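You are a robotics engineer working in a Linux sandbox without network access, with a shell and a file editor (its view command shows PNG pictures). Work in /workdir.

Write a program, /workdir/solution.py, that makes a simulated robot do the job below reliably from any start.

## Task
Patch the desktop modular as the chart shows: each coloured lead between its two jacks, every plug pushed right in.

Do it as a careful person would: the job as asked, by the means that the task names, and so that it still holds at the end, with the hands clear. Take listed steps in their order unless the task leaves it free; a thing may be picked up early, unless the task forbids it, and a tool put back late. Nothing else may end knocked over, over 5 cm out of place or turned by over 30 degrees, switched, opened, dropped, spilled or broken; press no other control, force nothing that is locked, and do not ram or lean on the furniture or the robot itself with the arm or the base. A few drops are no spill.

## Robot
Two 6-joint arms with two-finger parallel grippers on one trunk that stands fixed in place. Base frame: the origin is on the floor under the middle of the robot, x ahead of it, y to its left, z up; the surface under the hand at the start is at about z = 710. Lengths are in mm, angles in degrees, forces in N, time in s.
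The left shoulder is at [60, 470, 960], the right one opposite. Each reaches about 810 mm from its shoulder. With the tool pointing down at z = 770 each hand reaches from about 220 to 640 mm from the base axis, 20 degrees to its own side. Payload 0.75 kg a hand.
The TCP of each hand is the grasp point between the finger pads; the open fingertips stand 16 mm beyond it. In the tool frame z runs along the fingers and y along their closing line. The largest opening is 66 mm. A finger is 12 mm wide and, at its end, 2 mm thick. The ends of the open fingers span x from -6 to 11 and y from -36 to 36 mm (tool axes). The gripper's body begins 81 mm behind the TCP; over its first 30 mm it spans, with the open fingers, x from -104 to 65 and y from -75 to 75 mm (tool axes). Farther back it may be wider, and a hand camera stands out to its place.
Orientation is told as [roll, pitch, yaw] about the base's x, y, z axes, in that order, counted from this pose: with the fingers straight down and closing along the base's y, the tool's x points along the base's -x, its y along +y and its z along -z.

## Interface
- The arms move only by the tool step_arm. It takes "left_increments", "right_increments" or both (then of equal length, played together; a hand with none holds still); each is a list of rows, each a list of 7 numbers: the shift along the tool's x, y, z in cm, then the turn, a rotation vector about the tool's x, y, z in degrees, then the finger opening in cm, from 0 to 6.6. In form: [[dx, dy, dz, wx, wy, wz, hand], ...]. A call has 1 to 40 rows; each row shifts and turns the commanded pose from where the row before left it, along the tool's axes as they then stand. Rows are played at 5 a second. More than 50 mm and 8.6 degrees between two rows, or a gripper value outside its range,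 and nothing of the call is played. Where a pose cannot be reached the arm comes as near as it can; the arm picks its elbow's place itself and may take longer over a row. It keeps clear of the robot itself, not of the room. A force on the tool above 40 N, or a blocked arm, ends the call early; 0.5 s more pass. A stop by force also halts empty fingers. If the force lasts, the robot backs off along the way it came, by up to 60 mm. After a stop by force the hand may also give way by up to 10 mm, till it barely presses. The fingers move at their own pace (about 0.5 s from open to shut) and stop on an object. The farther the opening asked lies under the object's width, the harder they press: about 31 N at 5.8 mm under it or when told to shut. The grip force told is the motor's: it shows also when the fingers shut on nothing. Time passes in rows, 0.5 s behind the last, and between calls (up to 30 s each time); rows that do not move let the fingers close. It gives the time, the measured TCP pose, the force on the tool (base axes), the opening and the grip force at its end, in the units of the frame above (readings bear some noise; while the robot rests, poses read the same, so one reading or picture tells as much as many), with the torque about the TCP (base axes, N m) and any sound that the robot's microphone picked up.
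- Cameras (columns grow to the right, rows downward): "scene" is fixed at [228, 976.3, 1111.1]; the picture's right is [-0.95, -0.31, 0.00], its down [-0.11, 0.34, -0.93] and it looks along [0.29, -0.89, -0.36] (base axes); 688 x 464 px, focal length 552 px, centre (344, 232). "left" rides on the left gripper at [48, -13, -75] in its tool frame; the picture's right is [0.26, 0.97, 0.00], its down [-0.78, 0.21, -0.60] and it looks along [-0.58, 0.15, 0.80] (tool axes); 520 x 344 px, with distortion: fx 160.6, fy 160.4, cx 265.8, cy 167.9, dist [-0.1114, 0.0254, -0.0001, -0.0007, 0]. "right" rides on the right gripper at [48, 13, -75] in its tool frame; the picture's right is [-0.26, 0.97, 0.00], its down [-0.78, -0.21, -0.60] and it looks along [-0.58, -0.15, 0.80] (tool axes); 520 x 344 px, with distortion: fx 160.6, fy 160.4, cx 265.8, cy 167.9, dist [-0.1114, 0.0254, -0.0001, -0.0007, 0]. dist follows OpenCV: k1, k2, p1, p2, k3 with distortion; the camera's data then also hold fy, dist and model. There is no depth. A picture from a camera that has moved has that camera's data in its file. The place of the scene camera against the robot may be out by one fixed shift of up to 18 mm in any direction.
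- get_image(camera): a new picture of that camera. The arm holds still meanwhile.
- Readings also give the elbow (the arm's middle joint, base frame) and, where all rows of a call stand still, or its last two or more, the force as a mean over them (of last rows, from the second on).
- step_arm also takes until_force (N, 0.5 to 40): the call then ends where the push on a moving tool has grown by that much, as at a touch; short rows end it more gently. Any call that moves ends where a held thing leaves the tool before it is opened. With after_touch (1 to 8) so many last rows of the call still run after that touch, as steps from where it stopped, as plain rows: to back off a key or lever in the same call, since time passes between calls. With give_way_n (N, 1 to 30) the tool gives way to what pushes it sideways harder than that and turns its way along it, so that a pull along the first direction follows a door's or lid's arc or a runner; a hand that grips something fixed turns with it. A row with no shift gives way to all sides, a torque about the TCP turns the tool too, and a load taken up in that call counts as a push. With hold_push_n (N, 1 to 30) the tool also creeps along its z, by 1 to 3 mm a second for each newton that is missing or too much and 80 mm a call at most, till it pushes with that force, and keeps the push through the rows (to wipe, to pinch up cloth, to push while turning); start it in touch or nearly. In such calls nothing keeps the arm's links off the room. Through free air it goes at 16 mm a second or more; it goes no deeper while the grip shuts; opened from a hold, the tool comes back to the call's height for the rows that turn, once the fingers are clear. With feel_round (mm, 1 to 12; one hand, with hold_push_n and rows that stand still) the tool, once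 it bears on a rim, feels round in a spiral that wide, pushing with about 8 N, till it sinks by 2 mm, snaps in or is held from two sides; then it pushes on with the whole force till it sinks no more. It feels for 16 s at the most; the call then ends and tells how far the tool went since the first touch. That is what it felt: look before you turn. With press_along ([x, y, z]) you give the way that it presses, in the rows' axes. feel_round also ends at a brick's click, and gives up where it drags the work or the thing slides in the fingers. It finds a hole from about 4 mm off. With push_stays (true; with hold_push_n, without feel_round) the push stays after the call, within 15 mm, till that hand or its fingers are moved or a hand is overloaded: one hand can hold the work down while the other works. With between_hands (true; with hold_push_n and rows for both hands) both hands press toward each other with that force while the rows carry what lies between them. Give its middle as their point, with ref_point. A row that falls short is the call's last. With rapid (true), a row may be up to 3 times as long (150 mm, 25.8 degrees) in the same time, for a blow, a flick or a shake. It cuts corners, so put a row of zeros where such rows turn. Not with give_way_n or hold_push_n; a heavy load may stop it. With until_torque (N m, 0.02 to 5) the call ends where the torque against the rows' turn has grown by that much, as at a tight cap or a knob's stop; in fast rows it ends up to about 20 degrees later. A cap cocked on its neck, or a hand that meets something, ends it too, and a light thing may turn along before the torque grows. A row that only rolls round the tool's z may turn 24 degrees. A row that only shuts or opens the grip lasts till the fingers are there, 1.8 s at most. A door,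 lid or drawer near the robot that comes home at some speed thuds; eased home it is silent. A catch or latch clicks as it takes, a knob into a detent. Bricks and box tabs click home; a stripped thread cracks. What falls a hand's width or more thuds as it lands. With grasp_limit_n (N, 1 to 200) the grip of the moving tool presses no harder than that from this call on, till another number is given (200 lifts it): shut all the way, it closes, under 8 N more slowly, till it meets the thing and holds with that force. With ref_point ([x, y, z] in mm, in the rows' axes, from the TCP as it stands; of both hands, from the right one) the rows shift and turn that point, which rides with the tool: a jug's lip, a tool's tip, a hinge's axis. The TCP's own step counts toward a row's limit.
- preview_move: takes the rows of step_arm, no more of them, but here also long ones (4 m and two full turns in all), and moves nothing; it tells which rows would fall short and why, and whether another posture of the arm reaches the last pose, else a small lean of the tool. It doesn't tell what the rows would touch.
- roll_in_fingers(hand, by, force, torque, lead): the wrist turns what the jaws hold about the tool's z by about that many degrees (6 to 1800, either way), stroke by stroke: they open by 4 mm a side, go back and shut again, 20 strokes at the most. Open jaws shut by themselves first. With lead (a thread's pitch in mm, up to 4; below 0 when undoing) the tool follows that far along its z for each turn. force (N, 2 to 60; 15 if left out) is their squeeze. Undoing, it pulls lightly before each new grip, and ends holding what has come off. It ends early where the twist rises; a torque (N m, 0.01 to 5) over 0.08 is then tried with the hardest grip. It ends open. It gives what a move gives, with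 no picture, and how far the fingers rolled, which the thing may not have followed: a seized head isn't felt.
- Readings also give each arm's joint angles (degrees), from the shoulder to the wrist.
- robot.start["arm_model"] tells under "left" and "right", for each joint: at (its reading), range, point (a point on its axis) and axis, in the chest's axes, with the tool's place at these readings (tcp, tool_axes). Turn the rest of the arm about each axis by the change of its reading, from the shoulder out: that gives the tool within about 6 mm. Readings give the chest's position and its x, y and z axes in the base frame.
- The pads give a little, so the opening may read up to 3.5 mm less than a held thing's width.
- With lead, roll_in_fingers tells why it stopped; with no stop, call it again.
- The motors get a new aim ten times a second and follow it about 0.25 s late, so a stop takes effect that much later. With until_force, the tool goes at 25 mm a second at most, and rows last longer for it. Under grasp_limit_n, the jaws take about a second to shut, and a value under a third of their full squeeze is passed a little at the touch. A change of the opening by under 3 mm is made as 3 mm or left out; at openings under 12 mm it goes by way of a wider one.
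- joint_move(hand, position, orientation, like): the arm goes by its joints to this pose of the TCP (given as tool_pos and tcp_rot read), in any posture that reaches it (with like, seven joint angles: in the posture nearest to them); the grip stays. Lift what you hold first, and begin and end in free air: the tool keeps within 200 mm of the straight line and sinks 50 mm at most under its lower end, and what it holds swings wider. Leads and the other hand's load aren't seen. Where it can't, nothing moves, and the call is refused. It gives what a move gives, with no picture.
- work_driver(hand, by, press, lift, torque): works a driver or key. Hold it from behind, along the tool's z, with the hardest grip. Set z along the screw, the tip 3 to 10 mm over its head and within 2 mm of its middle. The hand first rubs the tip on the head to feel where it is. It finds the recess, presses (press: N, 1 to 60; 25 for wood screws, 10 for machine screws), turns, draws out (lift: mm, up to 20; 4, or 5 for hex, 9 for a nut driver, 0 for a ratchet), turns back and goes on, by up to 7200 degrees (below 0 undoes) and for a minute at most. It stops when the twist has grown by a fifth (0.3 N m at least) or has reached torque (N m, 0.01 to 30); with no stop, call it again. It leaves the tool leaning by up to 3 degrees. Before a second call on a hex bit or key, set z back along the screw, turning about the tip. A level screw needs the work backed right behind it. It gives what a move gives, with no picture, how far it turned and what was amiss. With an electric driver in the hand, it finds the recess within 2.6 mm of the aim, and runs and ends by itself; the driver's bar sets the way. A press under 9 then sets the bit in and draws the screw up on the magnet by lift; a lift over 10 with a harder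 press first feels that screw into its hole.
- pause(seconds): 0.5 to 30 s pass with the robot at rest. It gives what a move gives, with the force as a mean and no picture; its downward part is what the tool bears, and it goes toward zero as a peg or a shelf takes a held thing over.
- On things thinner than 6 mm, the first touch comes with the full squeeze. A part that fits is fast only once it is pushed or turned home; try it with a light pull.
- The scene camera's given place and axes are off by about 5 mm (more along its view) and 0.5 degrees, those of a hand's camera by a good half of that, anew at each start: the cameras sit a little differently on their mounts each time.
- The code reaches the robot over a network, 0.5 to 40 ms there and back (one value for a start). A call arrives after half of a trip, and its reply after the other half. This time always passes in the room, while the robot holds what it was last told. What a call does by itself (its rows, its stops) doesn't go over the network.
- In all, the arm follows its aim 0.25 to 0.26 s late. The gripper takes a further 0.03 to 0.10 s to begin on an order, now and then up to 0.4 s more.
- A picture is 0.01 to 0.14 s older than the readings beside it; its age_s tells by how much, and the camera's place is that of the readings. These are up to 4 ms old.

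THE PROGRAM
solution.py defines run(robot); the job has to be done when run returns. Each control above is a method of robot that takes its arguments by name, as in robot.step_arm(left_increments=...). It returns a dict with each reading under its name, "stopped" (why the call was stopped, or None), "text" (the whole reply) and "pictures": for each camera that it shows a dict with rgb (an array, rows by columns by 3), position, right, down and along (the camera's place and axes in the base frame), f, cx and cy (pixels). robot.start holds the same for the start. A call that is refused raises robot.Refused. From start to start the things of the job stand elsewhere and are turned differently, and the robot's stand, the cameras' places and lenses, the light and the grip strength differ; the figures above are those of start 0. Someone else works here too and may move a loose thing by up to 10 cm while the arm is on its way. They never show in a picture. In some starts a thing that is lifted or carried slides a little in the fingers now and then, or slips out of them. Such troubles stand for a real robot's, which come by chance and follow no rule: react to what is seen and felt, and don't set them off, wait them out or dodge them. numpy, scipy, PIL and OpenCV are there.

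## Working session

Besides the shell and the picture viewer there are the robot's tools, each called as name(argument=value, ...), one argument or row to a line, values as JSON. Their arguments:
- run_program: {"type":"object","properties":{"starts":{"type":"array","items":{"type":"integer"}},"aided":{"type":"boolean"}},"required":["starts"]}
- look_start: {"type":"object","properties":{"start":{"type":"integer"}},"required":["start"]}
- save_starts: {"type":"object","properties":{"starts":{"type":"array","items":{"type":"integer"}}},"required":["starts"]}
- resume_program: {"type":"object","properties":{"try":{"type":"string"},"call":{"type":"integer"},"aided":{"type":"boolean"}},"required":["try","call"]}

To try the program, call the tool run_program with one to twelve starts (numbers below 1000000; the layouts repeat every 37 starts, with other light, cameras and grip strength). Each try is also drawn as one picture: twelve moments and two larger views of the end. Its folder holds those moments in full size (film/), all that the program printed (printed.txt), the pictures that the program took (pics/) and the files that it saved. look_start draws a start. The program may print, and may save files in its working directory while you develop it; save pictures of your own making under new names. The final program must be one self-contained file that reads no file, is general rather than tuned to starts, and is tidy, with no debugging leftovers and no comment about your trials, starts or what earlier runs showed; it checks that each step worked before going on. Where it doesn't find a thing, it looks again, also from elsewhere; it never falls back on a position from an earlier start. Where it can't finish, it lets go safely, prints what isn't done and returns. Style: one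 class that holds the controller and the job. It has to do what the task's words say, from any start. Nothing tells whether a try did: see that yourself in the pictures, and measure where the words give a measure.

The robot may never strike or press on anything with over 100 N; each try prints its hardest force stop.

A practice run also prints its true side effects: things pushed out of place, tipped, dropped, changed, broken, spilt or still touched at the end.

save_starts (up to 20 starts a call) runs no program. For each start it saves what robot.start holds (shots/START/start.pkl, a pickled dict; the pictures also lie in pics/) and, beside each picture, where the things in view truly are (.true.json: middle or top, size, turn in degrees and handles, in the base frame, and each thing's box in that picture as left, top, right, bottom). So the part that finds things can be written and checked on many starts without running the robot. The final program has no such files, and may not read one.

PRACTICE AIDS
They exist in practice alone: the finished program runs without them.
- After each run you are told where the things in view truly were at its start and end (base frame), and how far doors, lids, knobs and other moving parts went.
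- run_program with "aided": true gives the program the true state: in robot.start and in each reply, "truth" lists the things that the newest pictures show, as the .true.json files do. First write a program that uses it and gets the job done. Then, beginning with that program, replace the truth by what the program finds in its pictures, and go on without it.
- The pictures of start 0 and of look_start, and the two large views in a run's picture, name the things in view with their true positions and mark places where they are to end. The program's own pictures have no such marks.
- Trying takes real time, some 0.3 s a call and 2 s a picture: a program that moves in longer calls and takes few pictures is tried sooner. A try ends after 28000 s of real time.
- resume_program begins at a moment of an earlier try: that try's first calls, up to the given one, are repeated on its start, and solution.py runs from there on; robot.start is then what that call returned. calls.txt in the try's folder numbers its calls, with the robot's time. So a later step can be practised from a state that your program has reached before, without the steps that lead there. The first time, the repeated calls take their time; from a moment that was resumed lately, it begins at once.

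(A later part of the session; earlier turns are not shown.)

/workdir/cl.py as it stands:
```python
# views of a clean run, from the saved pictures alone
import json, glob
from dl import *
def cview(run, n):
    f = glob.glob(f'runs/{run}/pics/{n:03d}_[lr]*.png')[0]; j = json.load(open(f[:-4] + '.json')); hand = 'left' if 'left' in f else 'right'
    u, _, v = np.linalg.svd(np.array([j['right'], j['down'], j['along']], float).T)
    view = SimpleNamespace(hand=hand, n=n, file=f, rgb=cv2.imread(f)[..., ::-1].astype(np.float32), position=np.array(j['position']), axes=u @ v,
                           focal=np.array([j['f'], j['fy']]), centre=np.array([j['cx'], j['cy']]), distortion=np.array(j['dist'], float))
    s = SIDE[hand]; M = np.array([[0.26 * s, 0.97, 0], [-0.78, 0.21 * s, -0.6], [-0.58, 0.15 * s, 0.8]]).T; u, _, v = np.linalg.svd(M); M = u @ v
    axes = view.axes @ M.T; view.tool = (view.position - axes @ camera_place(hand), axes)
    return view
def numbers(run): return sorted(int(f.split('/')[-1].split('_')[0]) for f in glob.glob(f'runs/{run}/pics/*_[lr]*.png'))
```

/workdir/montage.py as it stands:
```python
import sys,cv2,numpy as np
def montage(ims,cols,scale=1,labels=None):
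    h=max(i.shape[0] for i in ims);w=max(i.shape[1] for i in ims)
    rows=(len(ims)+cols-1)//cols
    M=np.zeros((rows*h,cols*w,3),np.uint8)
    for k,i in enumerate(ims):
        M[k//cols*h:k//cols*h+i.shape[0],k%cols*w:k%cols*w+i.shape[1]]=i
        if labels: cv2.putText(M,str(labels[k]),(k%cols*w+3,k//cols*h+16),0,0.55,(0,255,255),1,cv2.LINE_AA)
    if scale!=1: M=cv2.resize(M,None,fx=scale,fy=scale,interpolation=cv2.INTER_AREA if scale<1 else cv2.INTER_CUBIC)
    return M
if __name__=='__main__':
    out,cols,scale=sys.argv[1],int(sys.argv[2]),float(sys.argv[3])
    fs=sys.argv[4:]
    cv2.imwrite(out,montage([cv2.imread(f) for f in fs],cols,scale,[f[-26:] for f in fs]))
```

View /workdir/runs/040_start315/film.png

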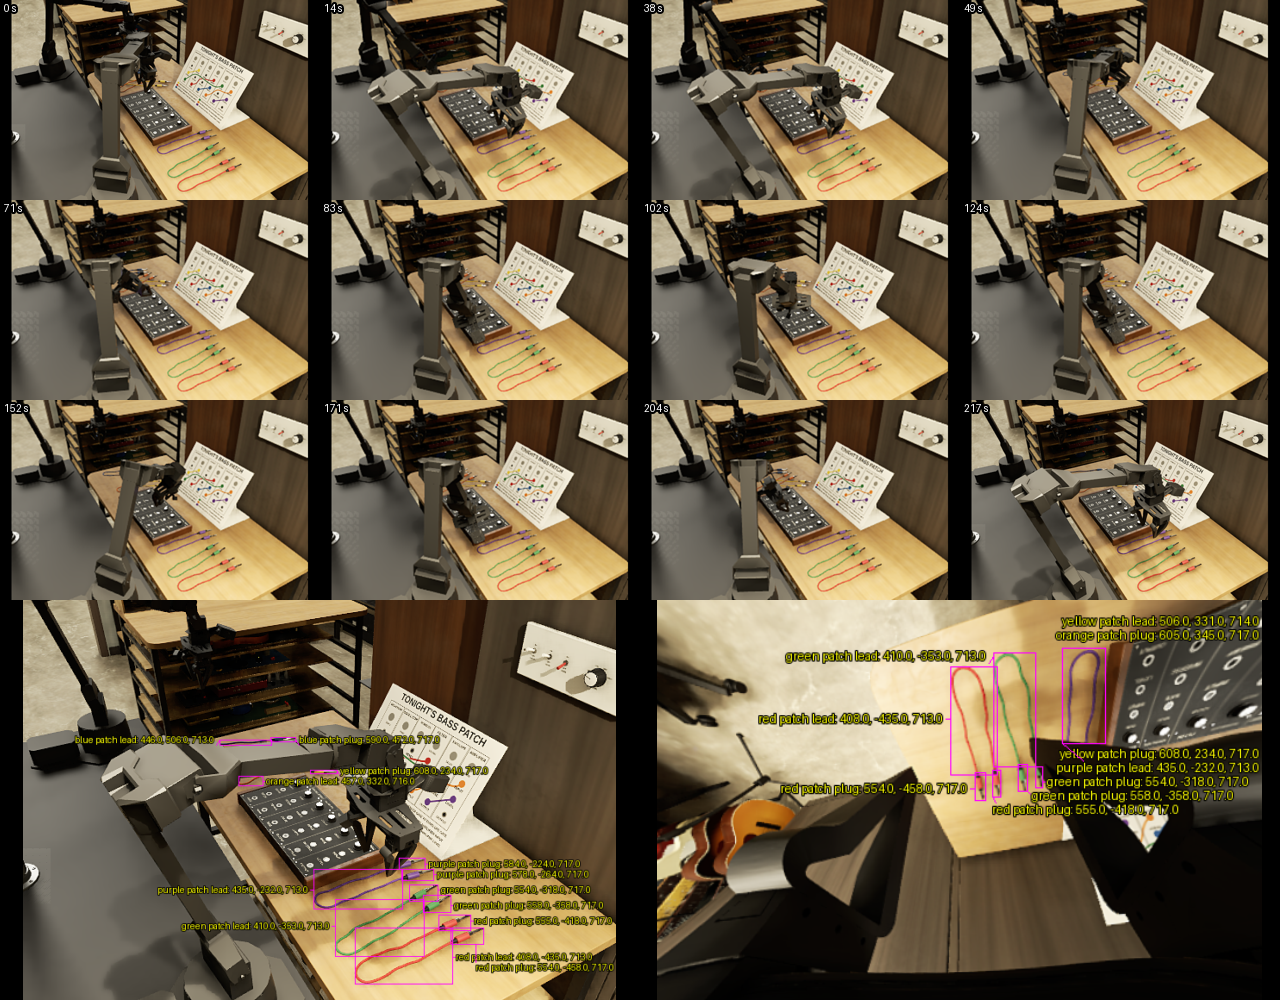

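```bash
cd /workdir && sed -n 18,55p solution.py && sed -n 231,348p solution.py && sed -n 515,600p solution.py && sed -n 842,1022p solution.py
```

```text
HANDS = ("left", "right")
SIDE = {"left": 1, "right": -1}
OTHER = {"left": "right", "right": "left"}
UP = np.array([0.0, 0.0, 1.0])
# When to give up the job, in seconds, and after how many moves to leave a lead for later.
TIME_LIMIT, MOVES_PER_LEAD = 6000.0, 30

# The arms. The left one is the mirror image of the right one.
SHOULDER = np.array([60.0, -470.0, 960.0])
UPPER_ARM = np.array([59.55, 0.0, 300.0])
FOREARM, HAND_LENGTH = 300.0, 199.7
JOINT_RANGE = np.array([[-175, 175], [-104, 70], [2, 178], [-175, 175], [-105, 126], [-175, 175]], float)
MIRROR = np.diag([1.0, -1.0, 1.0])
FLANGE = np.array([[0.0, 0.0, 1.0], [0.0, 1.0, 0.0], [-1.0, 0.0, 0.0]])
TOOL_DOWN = np.diag([-1.0, 1.0, -1.0])
WIDE_OPEN = 66.0
# How far a motor's aim has to lead its joint to bear the weight, and how much more to overcome friction.
WEIGHT_LAG = np.array([0.0, -1.15, -0.4, 0.0, 0.0, 0.0])
FRICTION_LAG = np.array([0.15, 0.88, 0.38, 0.24, 0.26, 0.15])
# The motors act like springs, in N m for each degree that a joint lags.
STIFFNESS = np.array([1.0, 4.8, 4.2, 1.3, 1.9, 1.0])
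# Likely size of an arm's errors: six joint offsets, then the shift and the turn of its camera.
ERROR_SIZE = np.array([1.2, 1.0, 1.0, 2.5, 2.0, 2.5, 3, 3, 4, 0.3, 0.3, 0.3])

# The modular, in its own frame: the origin lies on the panel amid the jacks.
JACKS = [(column, row) for column in range(6) for row in range(3)]
JACK_PLACES = np.array([[(1 - row) * 42.0, (2.5 - column) * 62.0, 0.0] for column, row in JACKS])
KNOB_PLACES = np.array([[90.0, (2.5 - column) * 62.0, 0.0] for column in range(6)])
BEFORE_JACKS = KNOB_PLACES * [0, 1, 1] - [84, 0, 0]
CASE_LOW, CASE_HIGH = np.array([-72.0, -202.0, -60.0]), np.array([127.0, 202.0, 3.0])
PANEL_LOW, PANEL_HIGH = np.array([-70.0, -187.0]), np.array([124.0, 187.0])
CASE_HEIGHT = 34.0
DESK_Z = 710.0
STAND_LOW, STAND_HIGH = np.array([-400.0, -750.0, 0.0]), np.array([200.0, 750.0, 835.0])
DESK_LOW, DESK_HIGH = np.array([270.0, -700.0]), np.array([810.0, 700.0])




def camera_place(hand):
    return np.array([48.0, -13.0 * SIDE[hand], -74.5])


def project(view, points):
    """Pixels of points; those outside the camera's field land far off the picture."""
    local = (np.asarray(points, float) - view.position) @ view.axes
    depth = np.maximum(local[..., 2], 1e-3)
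    x, y = np.clip(local[..., 0] / depth, -4, 4), np.clip(local[..., 1] / depth, -4, 4)
    r2 = x * x + y * y
    k1, k2, p1, p2, k3 = view.distortion
    radial = 1 + r2 * (k1 + r2 * (k2 + r2 * k3))
    u = x * radial + 2 * p1 * x * y + p2 * (r2 + 2 * x * x)
    v = y * radial + 2 * p2 * x * y + p1 * (r2 + 2 * y * y)
    return np.stack([u, v], -1) * view.focal + view.centre


def rays(view, pixels):
    matrix = np.array([[view.focal[0], 0, view.centre[0]], [0, view.focal[1], view.centre[1]], [0, 0, 1]])
    flat = cv2.undistortPointsIter(np.asarray(pixels, float).reshape(-1, 1, 2), matrix, view.distortion,
                                   None, None, (3, 40, 1e-6)).reshape(-1, 2)
    return unit(np.column_stack([flat, np.ones(len(flat))]) @ view.axes.T)


def pick_up(image, pixels):
    """Values of an image at a list or table of pixels; zero off the picture."""
    table = pixels.astype(np.float32).reshape(-1, pixels.shape[-2], 2)
    values = cv2.remap(image, table, None, cv2.INTER_LINEAR)
    return values.reshape(pixels.shape[:-1] + image.shape[2:])


def level_grid(low, high, z, pitch=1.0):
    x, y = np.meshgrid(np.arange(low[0], high[0], pitch), np.arange(low[1], high[1], pitch), indexing="ij")
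    return np.stack([x, y, np.full_like(x, z)], -1)


def shifted(image, down, right):
    return cv2.warpAffine(image, np.float32([[1, 0, -right], [0, 1, -down]]), image.shape[1::-1],
                          borderMode=cv2.BORDER_REPLICATE)


def find_rings(view, low, high, z):
    """Places of the bright jack rings that a picture shows in a level rectangle."""
    grid = level_grid(low, high, z)
    pixels = project(view, grid)
    bright = cv2.GaussianBlur(np.log(pick_up(view.rgb, pixels).mean(-1) + 25), (0, 0), 0.8)
    contrast = np.sort([shifted(bright, 5.5 * c, 5.5 * s) - shifted(bright, 10.5 * c, 10.5 * s)
                        for c, s in ((np.cos(a), np.sin(a)) for a in np.arange(12) * np.pi / 6)], axis=0)
    mean = contrast.mean(0)
    free = ndimage.minimum_filter(pick_up(view.free, pixels), 21, mode="constant") > 0.99
    peaks = free & (mean == ndimage.maximum_filter(mean, 9)) & (contrast[:4].mean(0) > 0.22)
    places = []
    for i, j in zip(*np.nonzero(peaks)):
        offset = [0.5 * (a - c) / min(a - 2 * b + c, -1e-6) for a, b, c in (mean[i - 1:i + 2, j], mean[i, j - 1:j + 2])]
        places.append(grid[i, j] + [*offset, 0])
    return np.array(places).reshape(-1, 3)


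def match_grid(expected, bare, seen, reach):
    """Pair expected points with seen ones, allowing for a shift within reach, some skew and some perspective.

    Nothing should be seen at the bare points. Gives the indices into both lists and the shift of the middle.
    """
    points = np.concatenate([expected, bare])
    wanted = np.arange(len(points)) < len(expected)
    x, y = (points - expected.mean(0)).T / 100
    basis, restraint = np.column_stack([x ** 0, x, y, x * y, y * y]), np.diag([1e-6, 0.05, 0.05, 0.5, 0.5])
    offsets = seen[None] - points[:, None]
    best, result = 0, ([], [], np.zeros(2))
    for anchor, index in zip(*np.nonzero(length(offsets[wanted]) <= reach)):
        field = np.tile(offsets[anchor, index], (len(points), 1))
        for radius, limit in ((70, 16), (140, 12), (200, 11), (400, 9), (400, 5)) if reach > 10 else ((400, 3),):
            misses = length(offsets - field[:, None])
            near = wanted & (misses.min(1) < limit) & (length(points - points[anchor]) < radius)
            warp = np.linalg.solve(basis[near].T @ basis[near] + restraint, basis[near].T @ offsets[near, misses.argmin(1)[near]])
            field = basis @ warp
        left = length(offsets - field[:, None]).min(1)
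        score = (np.sum(1 - np.minimum(left[near] / 5, 1) ** 2) - np.sum(left[~wanted] < 10)
                 - length(warp[0]) / reach - np.sum(warp[1:] ** 2) / 600)
        if score > best:
            best, result = score, (np.nonzero(near)[0], misses.argmin(1)[near], warp[0])
    return result


# The chart leans back on its stand and draws the panel at full size. In its own frame
# x runs up the sheet from the desk, y to the left and z out of the sheet.
CHART_LEAN = 30.0
CHART_DOTS = np.concatenate([JACK_PLACES, KNOB_PLACES * [0.955, 1, 1]]) * 0.99 + [140, 0, 0]
CHART_LOW, CHART_HIGH = np.array([0.0, -211.0, -200.0]), np.array([304.0, 211.0, 0.0])

# Colours as (log red - log green, log blue - log green) against white.
COLOURS = {"yellow": (0.12, -0.64), "orange": (0.49, -0.45), "red": (0.66, -0.12),
           "purple": (0.27, 0.46), "blue": (-0.24, 0.36), "green": (-0.36, -0.35)}
WOOD = np.array([0.26, -0.38])

# A plug, along its axis from its middle toward its tip.
PLUG_BACK, BARREL_MIDDLE, PLUG_TIP = -41.0, -13.5, 40.0
BARREL_RADIUS = 7.0
GRIP_AT = -19.0
PLUG_OPENING = 26.0
FINGERTIP = np.array([7.0, 0.0, 16.0])
PLUG_POINTS = np.arange(-40, 41, 10.0)
# How deep the tip is in a jack when the plug just stands in it, and when it is home.
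STANDING, HOME = 12.0, 30.0
# How far apart a lead's plugs may be, and how near its loose end is dragged when the other end goes to a jack.
LEAD_SPAN, LEAD_DRAG = 275.0, 210.0
# The way of a hand that sets a hanging lead down, from the place where its free end is to land.
HOIST_WAY = np.array([[80, 0, 500], [75, 0, 420], [10, 5, 340], [-80, 15, 260], [-160, 20, 190]], float)
# From where the fingers come, in turn, to sweep a cable from under a plug.
SWEEP_SIDES = (160, 225, 125, 190)
# The score from which a loose plug in a picture is beyond doubt.
CLEAR_PLUG = 1.1
# The merit of a grasp or an approach with nothing in its way.
FULL_MERIT = 1.6




class Patcher:
    """Controller of both arms, and the job."""

    def __init__(self, robot):
        self.robot = robot
        self.sounds = []
        self.halted = False
        self.jolts = self.jolts_checked = 0
        self.hardest_push = self.snag_twist = 0.0
        self.take(robot.start)
        self.command = {}
        self.lags = {hand: np.array([WEIGHT_LAG - FRICTION_LAG, WEIGHT_LAG + FRICTION_LAG]) for hand in HANDS}
        self.grip = {hand: WIDE_OPEN for hand in HANDS}
        self.errors = {hand: np.zeros(12) for hand in HANDS}
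        self.panel = np.array([410.0, 0.0, DESK_Z + CASE_HEIGHT, 0.0])
        self.ring_views = []
        self.chart = None
        self.white = {}
        self.held = {hand: None for hand in HANDS}
        self.parked = set()
        self.snagged = set()
        self.wiring = {}
        self.in_work = None
        self.standing = {}
        self.depths = {}
        self.missed = collections.Counter()
        self.signs = collections.Counter()
        self.snapped = set()
        self.last_seen = {}
        self.landed = {}
        self.entangled = set()
        self.failed_picks = collections.defaultdict(list)
        self.setbacks = collections.Counter()

    # ---- Where the arms are

    def read_pose(self, hand):
        axes = Rotation.from_euler("xyz", self.reading[hand + "_tcp_rot"], degrees=True).as_matrix() @ TOOL_DOWN
        return np.array(self.reading[hand + "_tool_pos"], float), axes

    def take(self, reply):
        """Keep a reply. The joint angles are refined by the pose, which is read more finely."""
        self.reading = reply
        self.read_joints = {hand: posed(hand, np.delete(reply[hand + "_joint angles"], 2), *self.read_pose(hand))
                            for hand in HANDS}
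        if reply.get("heard"):
            self.sounds.append(str(reply["heard"]))
            self.jolts += "pop" in self.sounds[-1]

    def joints(self, hand):
        return self.read_joints[hand] + self.errors[hand][:6]

    @staticmethod
    def corrected(hand, joints, offsets, position, axes):
        """A pose on the hand as read, moved to where the joint offsets put it."""
        read_tcp, read_axes = forward(hand, joints)
        true_tcp, true_axes = forward(hand, joints + offsets)
        change = true_axes @ read_axes.T
        return true_tcp + change @ (position - read_tcp), change @ axes

    def pose(self, hand):
        return forward(hand, self.joints(hand))

    def point_of(self, hand, point):
        return tool_point(hand, self.joints(hand), point)

    def force(self, hand):
        return np.array(self.reading[hand + "_ft_force"], float)

    def opening(self, hand):
        return self.reading[hand + "_opening"]

    # ---- What stands in their way

    def to_panel(self, points):
        return (points - self.panel[:3]) @ about_z(self.panel[3])

    def from_panel(self, points):
        return points @ about_z(self.panel[3]).T + self.panel[:3]

    def jack_place(self, jack):
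        return self.from_panel(JACK_PLACES[JACKS.index(jack)])

    def desk_z(self):
    # ---- Looking

    def place_camera(self, view, errors):
        tcp, axes = view.tool = self.corrected(view.hand, view.joints, errors[:6], *view.read_tool)
        view.position, view.axes = tcp + axes @ (view.mount[0] + errors[6:9]), axes @ view.mount[1] @ turn(errors[9:])

    def picture(self, hand):
        """A picture from a hand's camera, with its true place and the part that the fingers leave free."""
        shot = self.robot.get_image(camera=hand)["pictures"][hand]
        u, _, v = np.linalg.svd(np.array([shot["right"], shot["down"], shot["along"]], float).T)
        tcp, axes = self.read_pose(hand)
        view = SimpleNamespace(hand=hand, rgb=np.asarray(shot["rgb"], np.float32), joints=self.read_joints[hand],
                               read_tool=(tcp, axes), mount=((shot["position"] - tcp) @ axes, axes.T @ u @ v),
                               focal=np.array([shot["f"], shot.get("fy", shot["f"])]),
                               centre=np.array([shot["cx"], shot["cy"]]),
                               distortion=np.array(shot.get("dist", np.zeros(5)), float))
        self.place_camera(view, self.errors[hand])
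        view.free = self.free_of_fingers(view, self.opening(hand))
        return view

    @staticmethod
    def free_of_fingers(view, opening):
        hidden = np.zeros(view.rgb.shape[:2], np.uint8)
        tcp, axes = view.tool
        for flip in (np.eye(3), MIRROR):
            for z in range(16, -70, -4):
                corners = np.concatenate([finger_section(opening, z), finger_section(opening, z - 4)])
                if z < -42:
                    corners = np.concatenate([corners, corners + [2, 22, 0], corners + [2, 45, 0]])
                pixels = np.clip(project(view, corners @ flip @ axes.T + tcp), -2000, 2000)
                cv2.fillConvexPoly(hidden, cv2.convexHull(pixels.astype(np.int32)), 1)
        return 1 - cv2.dilate(hidden, np.ones((9, 9))).astype(np.float32)

    def look_posture(self, hand, eye, target, spins, margin=45.0):
        """A posture with the camera at the eye and the target in the free part of its picture."""
        sight = np.array([-0.12, 0.1 * SIDE[hand], 1.0])
        now = self.joints(hand)
        for spin in spins:
            axes = about_z(spin) @ TOOL_DOWN
            axes = swing(axes @ sight, target - eye) @ axes
            found = [q for q in inverse(hand, eye - axes @ camera_place(hand), axes)
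                     if self.clearance(hand, q) > margin]
            if found:
                return min(found, key=lambda q: np.abs(q - now).sum())
        return None

    def look(self, hand, eye, target, spin=0.0, margin=45.0):
        """Take a picture of a target from about that eye; None if the hand can't get there."""
        self.park(OTHER[hand])
        eye, target = np.array(eye, float), np.array(target, float)
        inward = unit((SHOULDER * [1, -SIDE[hand], 1] - eye) * [1, 1, 0])
        for back in (0, 30, 60, 100, 150):
            posture = self.look_posture(hand, eye + back * (inward + 0.3 * UP), target,
                                        [spin + more for more in (0, 20, -20, 45, -45)], margin)
            if posture is not None and self.travel(hand, posture):
                return self.picture(hand)
        return None

    def park(self, hand):
        home = np.array([330.0, 430.0 * SIDE[hand], 990.0])
        if hand not in self.parked and self.travel(hand, min(inverse(hand, home, TOOL_DOWN), key=lambda q: abs(q[3]))):
            self.parked.add(hand)

    # ---- The panel, and the arms' errors

    def match_rings(self, view, reach):
        """Match the jacks to the rings of a picture, within a reach of where they are expected."""
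        self.place_camera(view, self.errors[view.hand])
        expected = self.from_panel(JACK_PLACES)
        rings = find_rings(view, expected.min(0) - reach - 60, expected.max(0) + reach + 30, self.panel[2])
        view.jacks, view.pixels = [], np.zeros((0, 2))
        if len(rings):
            bare = self.from_panel(BEFORE_JACKS)
            jacks, matches, view.shift = match_grid(expected[:, :2], bare[:, :2], rings[:, :2], reach)
            view.jacks, view.pixels = jacks, project(view, rings[matches])
        return len(view.jacks)

    def ring_misses(self, view):
        self.place_camera(view, self.errors[view.hand])
        return project(view, self.from_panel(JACK_PLACES[view.jacks])) - view.pixels

    def adjust(self):
        """Fit the panel's place and both arms' errors to all rings seen so far."""
        def misses(values):
            self.panel, self.errors = values[:4], {"left": values[4:16], "right": values[16:]}
            priors = [self.errors[hand] / ERROR_SIZE for hand in HANDS] + [[(self.panel[2] - DESK_Z - CASE_HEIGHT) / 3]]
            return np.concatenate(priors + [self.ring_misses(view).ravel() / 0.5 for view in self.ring_views])

        values = np.concatenate([self.panel, self.errors["left"], self.errors["right"]])
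        for leniency in (10, 1):
            values = least_squares(misses, values, loss="soft_l1", f_scale=leniency, max_nfev=12, ftol=1e-4).x
        misses(values)

    def learn_from(self, view):
        """Add the rings of a picture to the fit, unless they disagree with the others."""
        before = self.panel, self.errors
        self.ring_views.append(view)
        self.adjust()
        if (self.match_rings(view, 4) >= 5 and np.all(np.abs(self.errors[view.hand]) < 5 * ERROR_SIZE)
                and all(np.median(length(self.ring_misses(seen))) < 1.0 for seen in self.ring_views)):
            return True
        self.ring_views.pop()
        self.panel, self.errors = before
        return False

    def find_panel(self, hand, offsets):
        """Look for the whole field of jacks with one hand. A fit to any part of it serves to straighten the picture."""
        panel, errors, views = self.panel, self.errors, self.ring_views
        for x, y in offsets:
            target = panel[:3] + [x, y * SIDE[hand], 0]
            view = self.look(hand, target + [-60, 70 * SIDE[hand], 290], target)
            if view and self.match_rings(view, 100 if views else 250) >= 8:
                self.panel, self.ring_views = panel if views else panel + [*view.shift, 0, 0], views + [view]
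                self.adjust()
                self.ring_views = list(views)
                if self.match_rings(view, 100) >= 16 and self.learn_from(view):
                    return True
                self.panel, self.errors = panel, errors
        return False

    def refind_panel(self, hand):
        """Find the modular anew, by its dark top and then by its rings, in case it has been moved."""
        for y in (60, -20, 140):
            target = self.panel[:3] + [10, y * SIDE[hand], 0]
            view = self.look(hand, target + [-50, 50 * SIDE[hand], 250], target)
            if view and self.fit_panel(view):
                return True
        return False

    def fit_panel(self, view):
        grey = (np.clip(1.5 - 2 * length(self.tints(view)) / length(WOOD), -0.5, 0.5)
                - (view.rgb.mean(-1) > np.median(view.rgb))).astype(np.float32) * view.free
        spots = level_grid((-110, -230), (165, 235), 0, 9).reshape(-1, 3)
        inside = np.clip(-box_distance(spots[:, :2], PANEL_LOW, PANEL_HIGH) / 6, -1, 1)

        def on_panels(places, points):
            cos, sin = np.cos(np.radians(places[:, 2:])), np.sin(np.radians(places[:, 2:]))
            return np.stack([places[:, :1] + points[:, 0] * cos - points[:, 1] * sin,
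                             places[:, 1:2] + points[:, 0] * sin + points[:, 1] * cos, self.panel[2] + 0 * points[:, 0] * cos], -1)

        def score(places):
            return pick_up(grey + 0.5 * view.free, project(view, on_panels(places, spots))) @ inside

        before = self.panel
        places = block(np.arange(-120, 121, 15), np.arange(-120, 121, 15), (-16, -8, 0, 8, 16)) + before[[0, 1, 3]]
        place = climb(score, places[score(places).argmax()], (8, 8, 4))[0]
        self.panel = np.insert(place, 2, before[2])
        if self.match_rings(view, 14) < 4:
            self.panel = before
            return False
        place = least_squares(lambda place: (project(view, on_panels(place[None], JACK_PLACES[view.jacks])[0]) - view.pixels).ravel(),
                              place, loss="soft_l1").x
        self.panel = np.insert(place, 2, before[2])
        if np.abs(self.panel - before).max() < 2.5 and abs(place[2] - before[3]) < 0.8:
            self.panel = before
        return True

    def calibrate(self, hand):
        """Look at the jacks from all sorts of postures to learn the errors of an arm."""
        side = np.array([1, SIDE[hand], 1])
        offsets = itertools.cycle([(x, y) for y in (0, -90, 90) for x in (20, 80, -40)])
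        before = self.panel, self.errors, self.ring_views
        for _ in range(4):
            self.panel, self.errors, self.ring_views = *before[:2], list(before[2])
            if not self.find_panel(hand, itertools.islice(offsets, 9)):
                continue
            for eye, y, spin in [((-60, 90, 250), 30, -20), ((-20, 60, 190), 40, 45), ((-150, 110, 170), 60, 0),
                                 ((-110, 230, 170), 70, -60), ((20, 200, 190), 80, -110), ((-50, 110, 180), 90, -170),
                                 ((-130, 20, 190), 20, 170), ((-70, 170, 170), 90, 100)]:
                view = self.look(hand, self.from_panel(side * eye), self.from_panel(side * [0, y, 0]), spin * SIDE[hand])
                for reach in (14, 34) if view else ():
                    if self.match_rings(view, reach) >= 6 and self.learn_from(view):
                        break
            views = [view for view in self.ring_views if view.hand == hand and self.match_rings(view, 4) >= 5]
            if len(views) >= 6 and np.sum(np.bincount(np.concatenate([view.jacks for view in views])) >= 2) >= 15:
                self.ring_views = before[2] + views
                self.adjust()
                self.white[hand] = self.panel_tint(views)
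                return
        raise GiveUp(f"the {hand} arm could not be calibrated on the modular's jacks")
```

```bash
cd /workdir && ls *.py | tr '\n' ' '; cat runs/040_start315/calls.txt | cut -c1-150 | sed -n 25,75p; cat runs/040_start315/pics/034_right.json; cat dl.py
```

```text
base.py cam.py cl.py common.py dev10.py dev_all.py dev_cfg.py dev_h1.py dev_hoist.py dev_many.py dev_pair.py dev_push.py dev_state.py dev_survey.py dev_wrap.py dev_x.py dl.py e10.py e11.py e11b.py e11c.py e14.py e14b.py e14c.py e14d.py e15.py e15b.py e15c.py ed.py exp1.py exp2.py exp3.py exp4.py exp5.py exp6.py job.py kin.py kin_.py lg.py lg3.py mkres.py montage.py rings.py solution.py t_a.py t_bad.py t_c1.py t_cab.py t_cal.py t_cal2.py t_cal3.py t_calls.py t_ch.py t_ch2.py t_ch3.py t_chart.py t_col.py t_cross.py t_cue.py t_det.py t_dim.py t_ent.py t_f.py t_fp.py t_fric.py t_fric2.py t_fric3.py t_fric4.py t_fric5.py t_fric6.py t_h2.py t_hold.py t_hold2.py t_hole.py t_hov.py t_hov2.py t_k.py t_k2.py t_k3.py t_k4.py t_lag.py t_land.py t_lev.py t_lo.py t_many.py t_map.py t_model.py t_ms.py t_ms2.py t_or.py t_ord.py t_pinch.py t_pinch2.py t_plan.py t_pnp.py t_pnp2.py t_po.py t_push.py t_recal.py t_reg.py t_reg2.py t_rep.py t_ring.py t_riv.py t_roll.py t_sc.py t_seen.py t_seq.py t_show.py t_snap.py t_st.py t_stiff.py t_sw.py t_tau.py t_teth.py t_time.py t_tint.py t_tint2.py t_tint3.py t_tr.py t_v.py t_vote.py t_w.py t_worst.py t_z.py 25 46.8 s get_image
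26 49.2 s step_arm
27 49.2 s get_image
28 52.6 s step_arm
29 52.6 s get_image
30 55.6 s step_arm
31 55.6 s get_image
32 58.6 s step_arm
33 58.6 s get_image
34 61.9 s step_arm
35 61.9 s get_image
36 71.5 s step_arm
37 73.8 s step_arm
38 73.8 s get_image
39 76.5 s step_arm
40 76.5 s get_image
41 82.7 s step_arm
42 82.7 s get_image
43 87.5 s step_arm
44 87.5 s get_image
45 89.9 s step_arm
46 89.9 s get_image
47 92.3 s step_arm
48 92.3 s get_image
49 95.6 s step_arm
50 95.6 s get_image
51 98.7 s step_arm
52 98.7 s get_image
53 101.6 s step_arm
54 101.6 s get_image
55 104.9 s step_arm
56 104.9 s get_image
57 114.3 s step_arm
58 116.7 s step_arm
59 116.7 s get_image
60 119.1 s step_arm
61 119.1 s get_image
62 124.5 s step_arm
63 124.5 s get_image
64 128.7 s step_arm
65 128.7 s get_image
66 130.9 s step_arm
67 130.9 s get_image
68 133.7 s step_arm
69 133.7 s get_image
70 136.2 s step_arm
71 136.2 s get_image
72 138.6 s step_arm
73 138.6 s get_image
74 141.9 s step_arm
75 141.9 s get_image
{"position": [347.1, -82.0, 986.9], "right": [-0.2009, 0.9556, 0.2154], "down": [0.7314, -0.0, 0.682], "along": [0.6517, 0.2945, -0.699], "f": 160.6, "cx": 265.8, "cy": 167.9, "fy": 160.4, "dist": [-0.1114, 0.0254, -0.0001, -0.0007, 0], "model": "radial", "age_s": 0.114}import pickle,cv2,numpy as np,glob,sys
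from job import *
from montage import montage
np.set_printoptions(suppress=True,linewidth=200,precision=2)
def load(run,final=True):
    run=f'runs/{run}' if not run.startswith('runs') else run
    L=pickle.load(open(run+'/log.pkl','rb')); b=Patcher.__new__(Patcher); b.panel=L['panel']; b.errors=L['errors']; b.chart=L['chart']; b.plugged={}; b.calls=L['calls']; b.log=L; b.white=L.get('white',{}); b.standing={}; b.signs=collections.Counter()
    V=[]
    F=sorted([f for f in glob.glob(run+'/pics/*.png') if 'scene' not in f and not f.split('/')[-1].startswith('000')],key=lambda f:int(f.split('/')[-1].split('_')[0])); F=F[len(F)-len(L['views']):]
    for d,f in zip(L['views'],F):
        v=SimpleNamespace(**d); v.file=f; V.append(v); assert v.hand in f
        if final: b.place_camera(v,b.errors[v.hand])
    return b,V
def px(v):
    im=cv2.imread(v.file); v.rgb=im[...,::-1].astype(np.float32); v.free=Patcher.free_of_fingers(v,v.open); return v
def show(v,gamma=0.8):
    im=(255*(px(v).rgb[...,::-1]/255)**gamma).astype(np.uint8).copy()
    cs,_=cv2.findContours((v.free<0.5).astype(np.uint8),cv2.RETR_LIST,cv2.CHAIN_APPROX_NONE); cv2.drawContours(im,cs,-1,(255,0,255),1); return im
def tplugs(v): return [t for t in (v.truth or []) if t['name'].endswith('plug')]
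def scatter(x,y,c=None,w=270,h=190,yl=None,title=''):
    im=np.full((h,w,3),255,np.uint8); x=np.array(x,float); y=np.array(y,float); yl=yl or (y.min()-1e-6,y.max()+1e-6)
    X=lambda a:int(8+(a-x.min())/(np.ptp(x)+1e-9)*(w-16)); Y=lambda a:int(h-8-(a-yl[0])/(yl[1]-yl[0])*(h-16))
    cv2.line(im,(0,Y(0)),(w,Y(0)),(200,200,200)); cv2.line(im,(X(0),0),(X(0),h),(200,200,200)); cv2.rectangle(im,(0,0),(w-1,h-1),(0,0,0))
    for i in range(len(x)): cv2.circle(im,(X(x[i]),Y(y[i])),2,(0,0,220) if c is not None and c[i]>0 else (220,0,0),-1)
    cv2.putText(im,f'{title} x {x.min():.2f}..{x.max():.2f} y {yl[0]:.1f}..{yl[1]:.1f}',(3,12),0,0.38,(0,0,0),1,cv2.LINE_AA); return im
```

```bash
cd /workdir && cat t_cal3.py | head -60; cat montage.py; python3 - <<'E'
from cl import *
ns=[n for n in numbers('040_start315') if n>0]
ims=[]
for n in ns[9:21]:
    v=cview('040_start315',n); im=cv2.imread(v.file); cv2.putText(im,str(n),(5,25),0,0.8,(0,0,255),2); ims.append(cv2.resize(im,None,fx=.8,fy=.8))
cv2.imwrite('v.png',np.vstack([np.hstack(ims[i:i+3]) for i in range(0,12,3)]))
print(ns)
E
```

```text
from dl import *
import time,job
DBG=("032_start50","032_start56","030_start5"); rng=np.random.default_rng(int(sys.argv[1])); K=float(sys.argv[2])
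for run in sys.argv[3:]:
    b,V=load(run); E0={h:b.errors[h].copy() for h in HANDS}; P0=b.panel.copy()
    C=[px(v) for v in V if v.tag=='calibrate']
    X={h:K*rng.standard_normal(6)*ERROR_SIZE[:6]-E0[h][:6]*(K>0) for h in HANDS}
    for v in C:
        v.read_tool=Patcher.corrected(v.hand,v.joints,-X[v.hand],*v.read_tool); v.joints=v.joints-X[v.hand]
    b.panel=np.array([410.,0,744,0]); b.errors={h:np.zeros(12) for h in HANDS}; b.ring_views=[]; b.white={}; t0=time.time(); out=''
    for h in HANDS:
        Q=[v for v in C if v.hand==h]; it=iter(Q+Q+Q+Q); n=[0]
        def look(*a): n[0]+=1; return next(it,None)
        b.look=look
        def lf(v,b=b):
            n=len(v.jacks); r=Patcher.learn_from(b,v); print("  ",h,v.n,n,v.shift.round(),r,len(v.jacks),b.errors[h][:6].round(1)); return r
        if run in DBG: b.learn_from=lf; print(h,"true",(X[h]+E0[h][:6]).round(1))
        a=[np.degrees(np.arccos((np.trace(forward(h,v.joints)[1].T@forward(h,v.joints+X[h]+E0[h][:6])[1])-1)/2)) for v in Q]
        try: b.calibrate(h)
        except GiveUp: out+=f' {h} FAILED (angle {max(a):.1f})'; break
        W=[v for v in b.ring_views if v.hand==h]
        out+=f' {h} angle {max(a):.1f} looks {n[0]}/{len(Q)} views {len(W)} twice {np.sum(np.bincount(np.concatenate([v.jacks for v in W]))>=2)}'
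    print(run,out,(b.panel-P0).round(1),f'{time.time()-t0:.0f}s',flush=True)
import sys,cv2,numpy as np
def montage(ims,cols,scale=1,labels=None):
    h=max(i.shape[0] for i in ims);w=max(i.shape[1] for i in ims)
    rows=(len(ims)+cols-1)//cols
    M=np.zeros((rows*h,cols*w,3),np.uint8)
    for k,i in enumerate(ims):
        M[k//cols*h:k//cols*h+i.shape[0],k%cols*w:k%cols*w+i.shape[1]]=i
        if labels: cv2.putText(M,str(labels[k]),(k%cols*w+3,k//cols*h+16),0,0.55,(0,255,255),1,cv2.LINE_AA)
    if scale!=1: M=cv2.resize(M,None,fx=scale,fy=scale,interpolation=cv2.INTER_AREA if scale<1 else cv2.INTER_CUBIC)
    return M
if __name__=='__main__':
    out,cols,scale=sys.argv[1],int(sys.argv[2]),float(sys.argv[3])
    fs=sys.argv[4:]
    cv2.imwrite(out,montage([cv2.imread(f) for f in fs],cols,scale,[f[-26:] for f in fs]))
[6, 8, 10, 13, 15, 18, 22, 24, 27, 31, 34, 36, 39, 41, 44, 48, 51, 54, 56, 59, 61, 64, 66, 69, 71, 75, 77, 80, 82, 84, 87, 89, 91, 94, 96, 98, 101, 105, 107, 110, 112, 114, 117, 119, 121, 124, 128, 130, 132]
```

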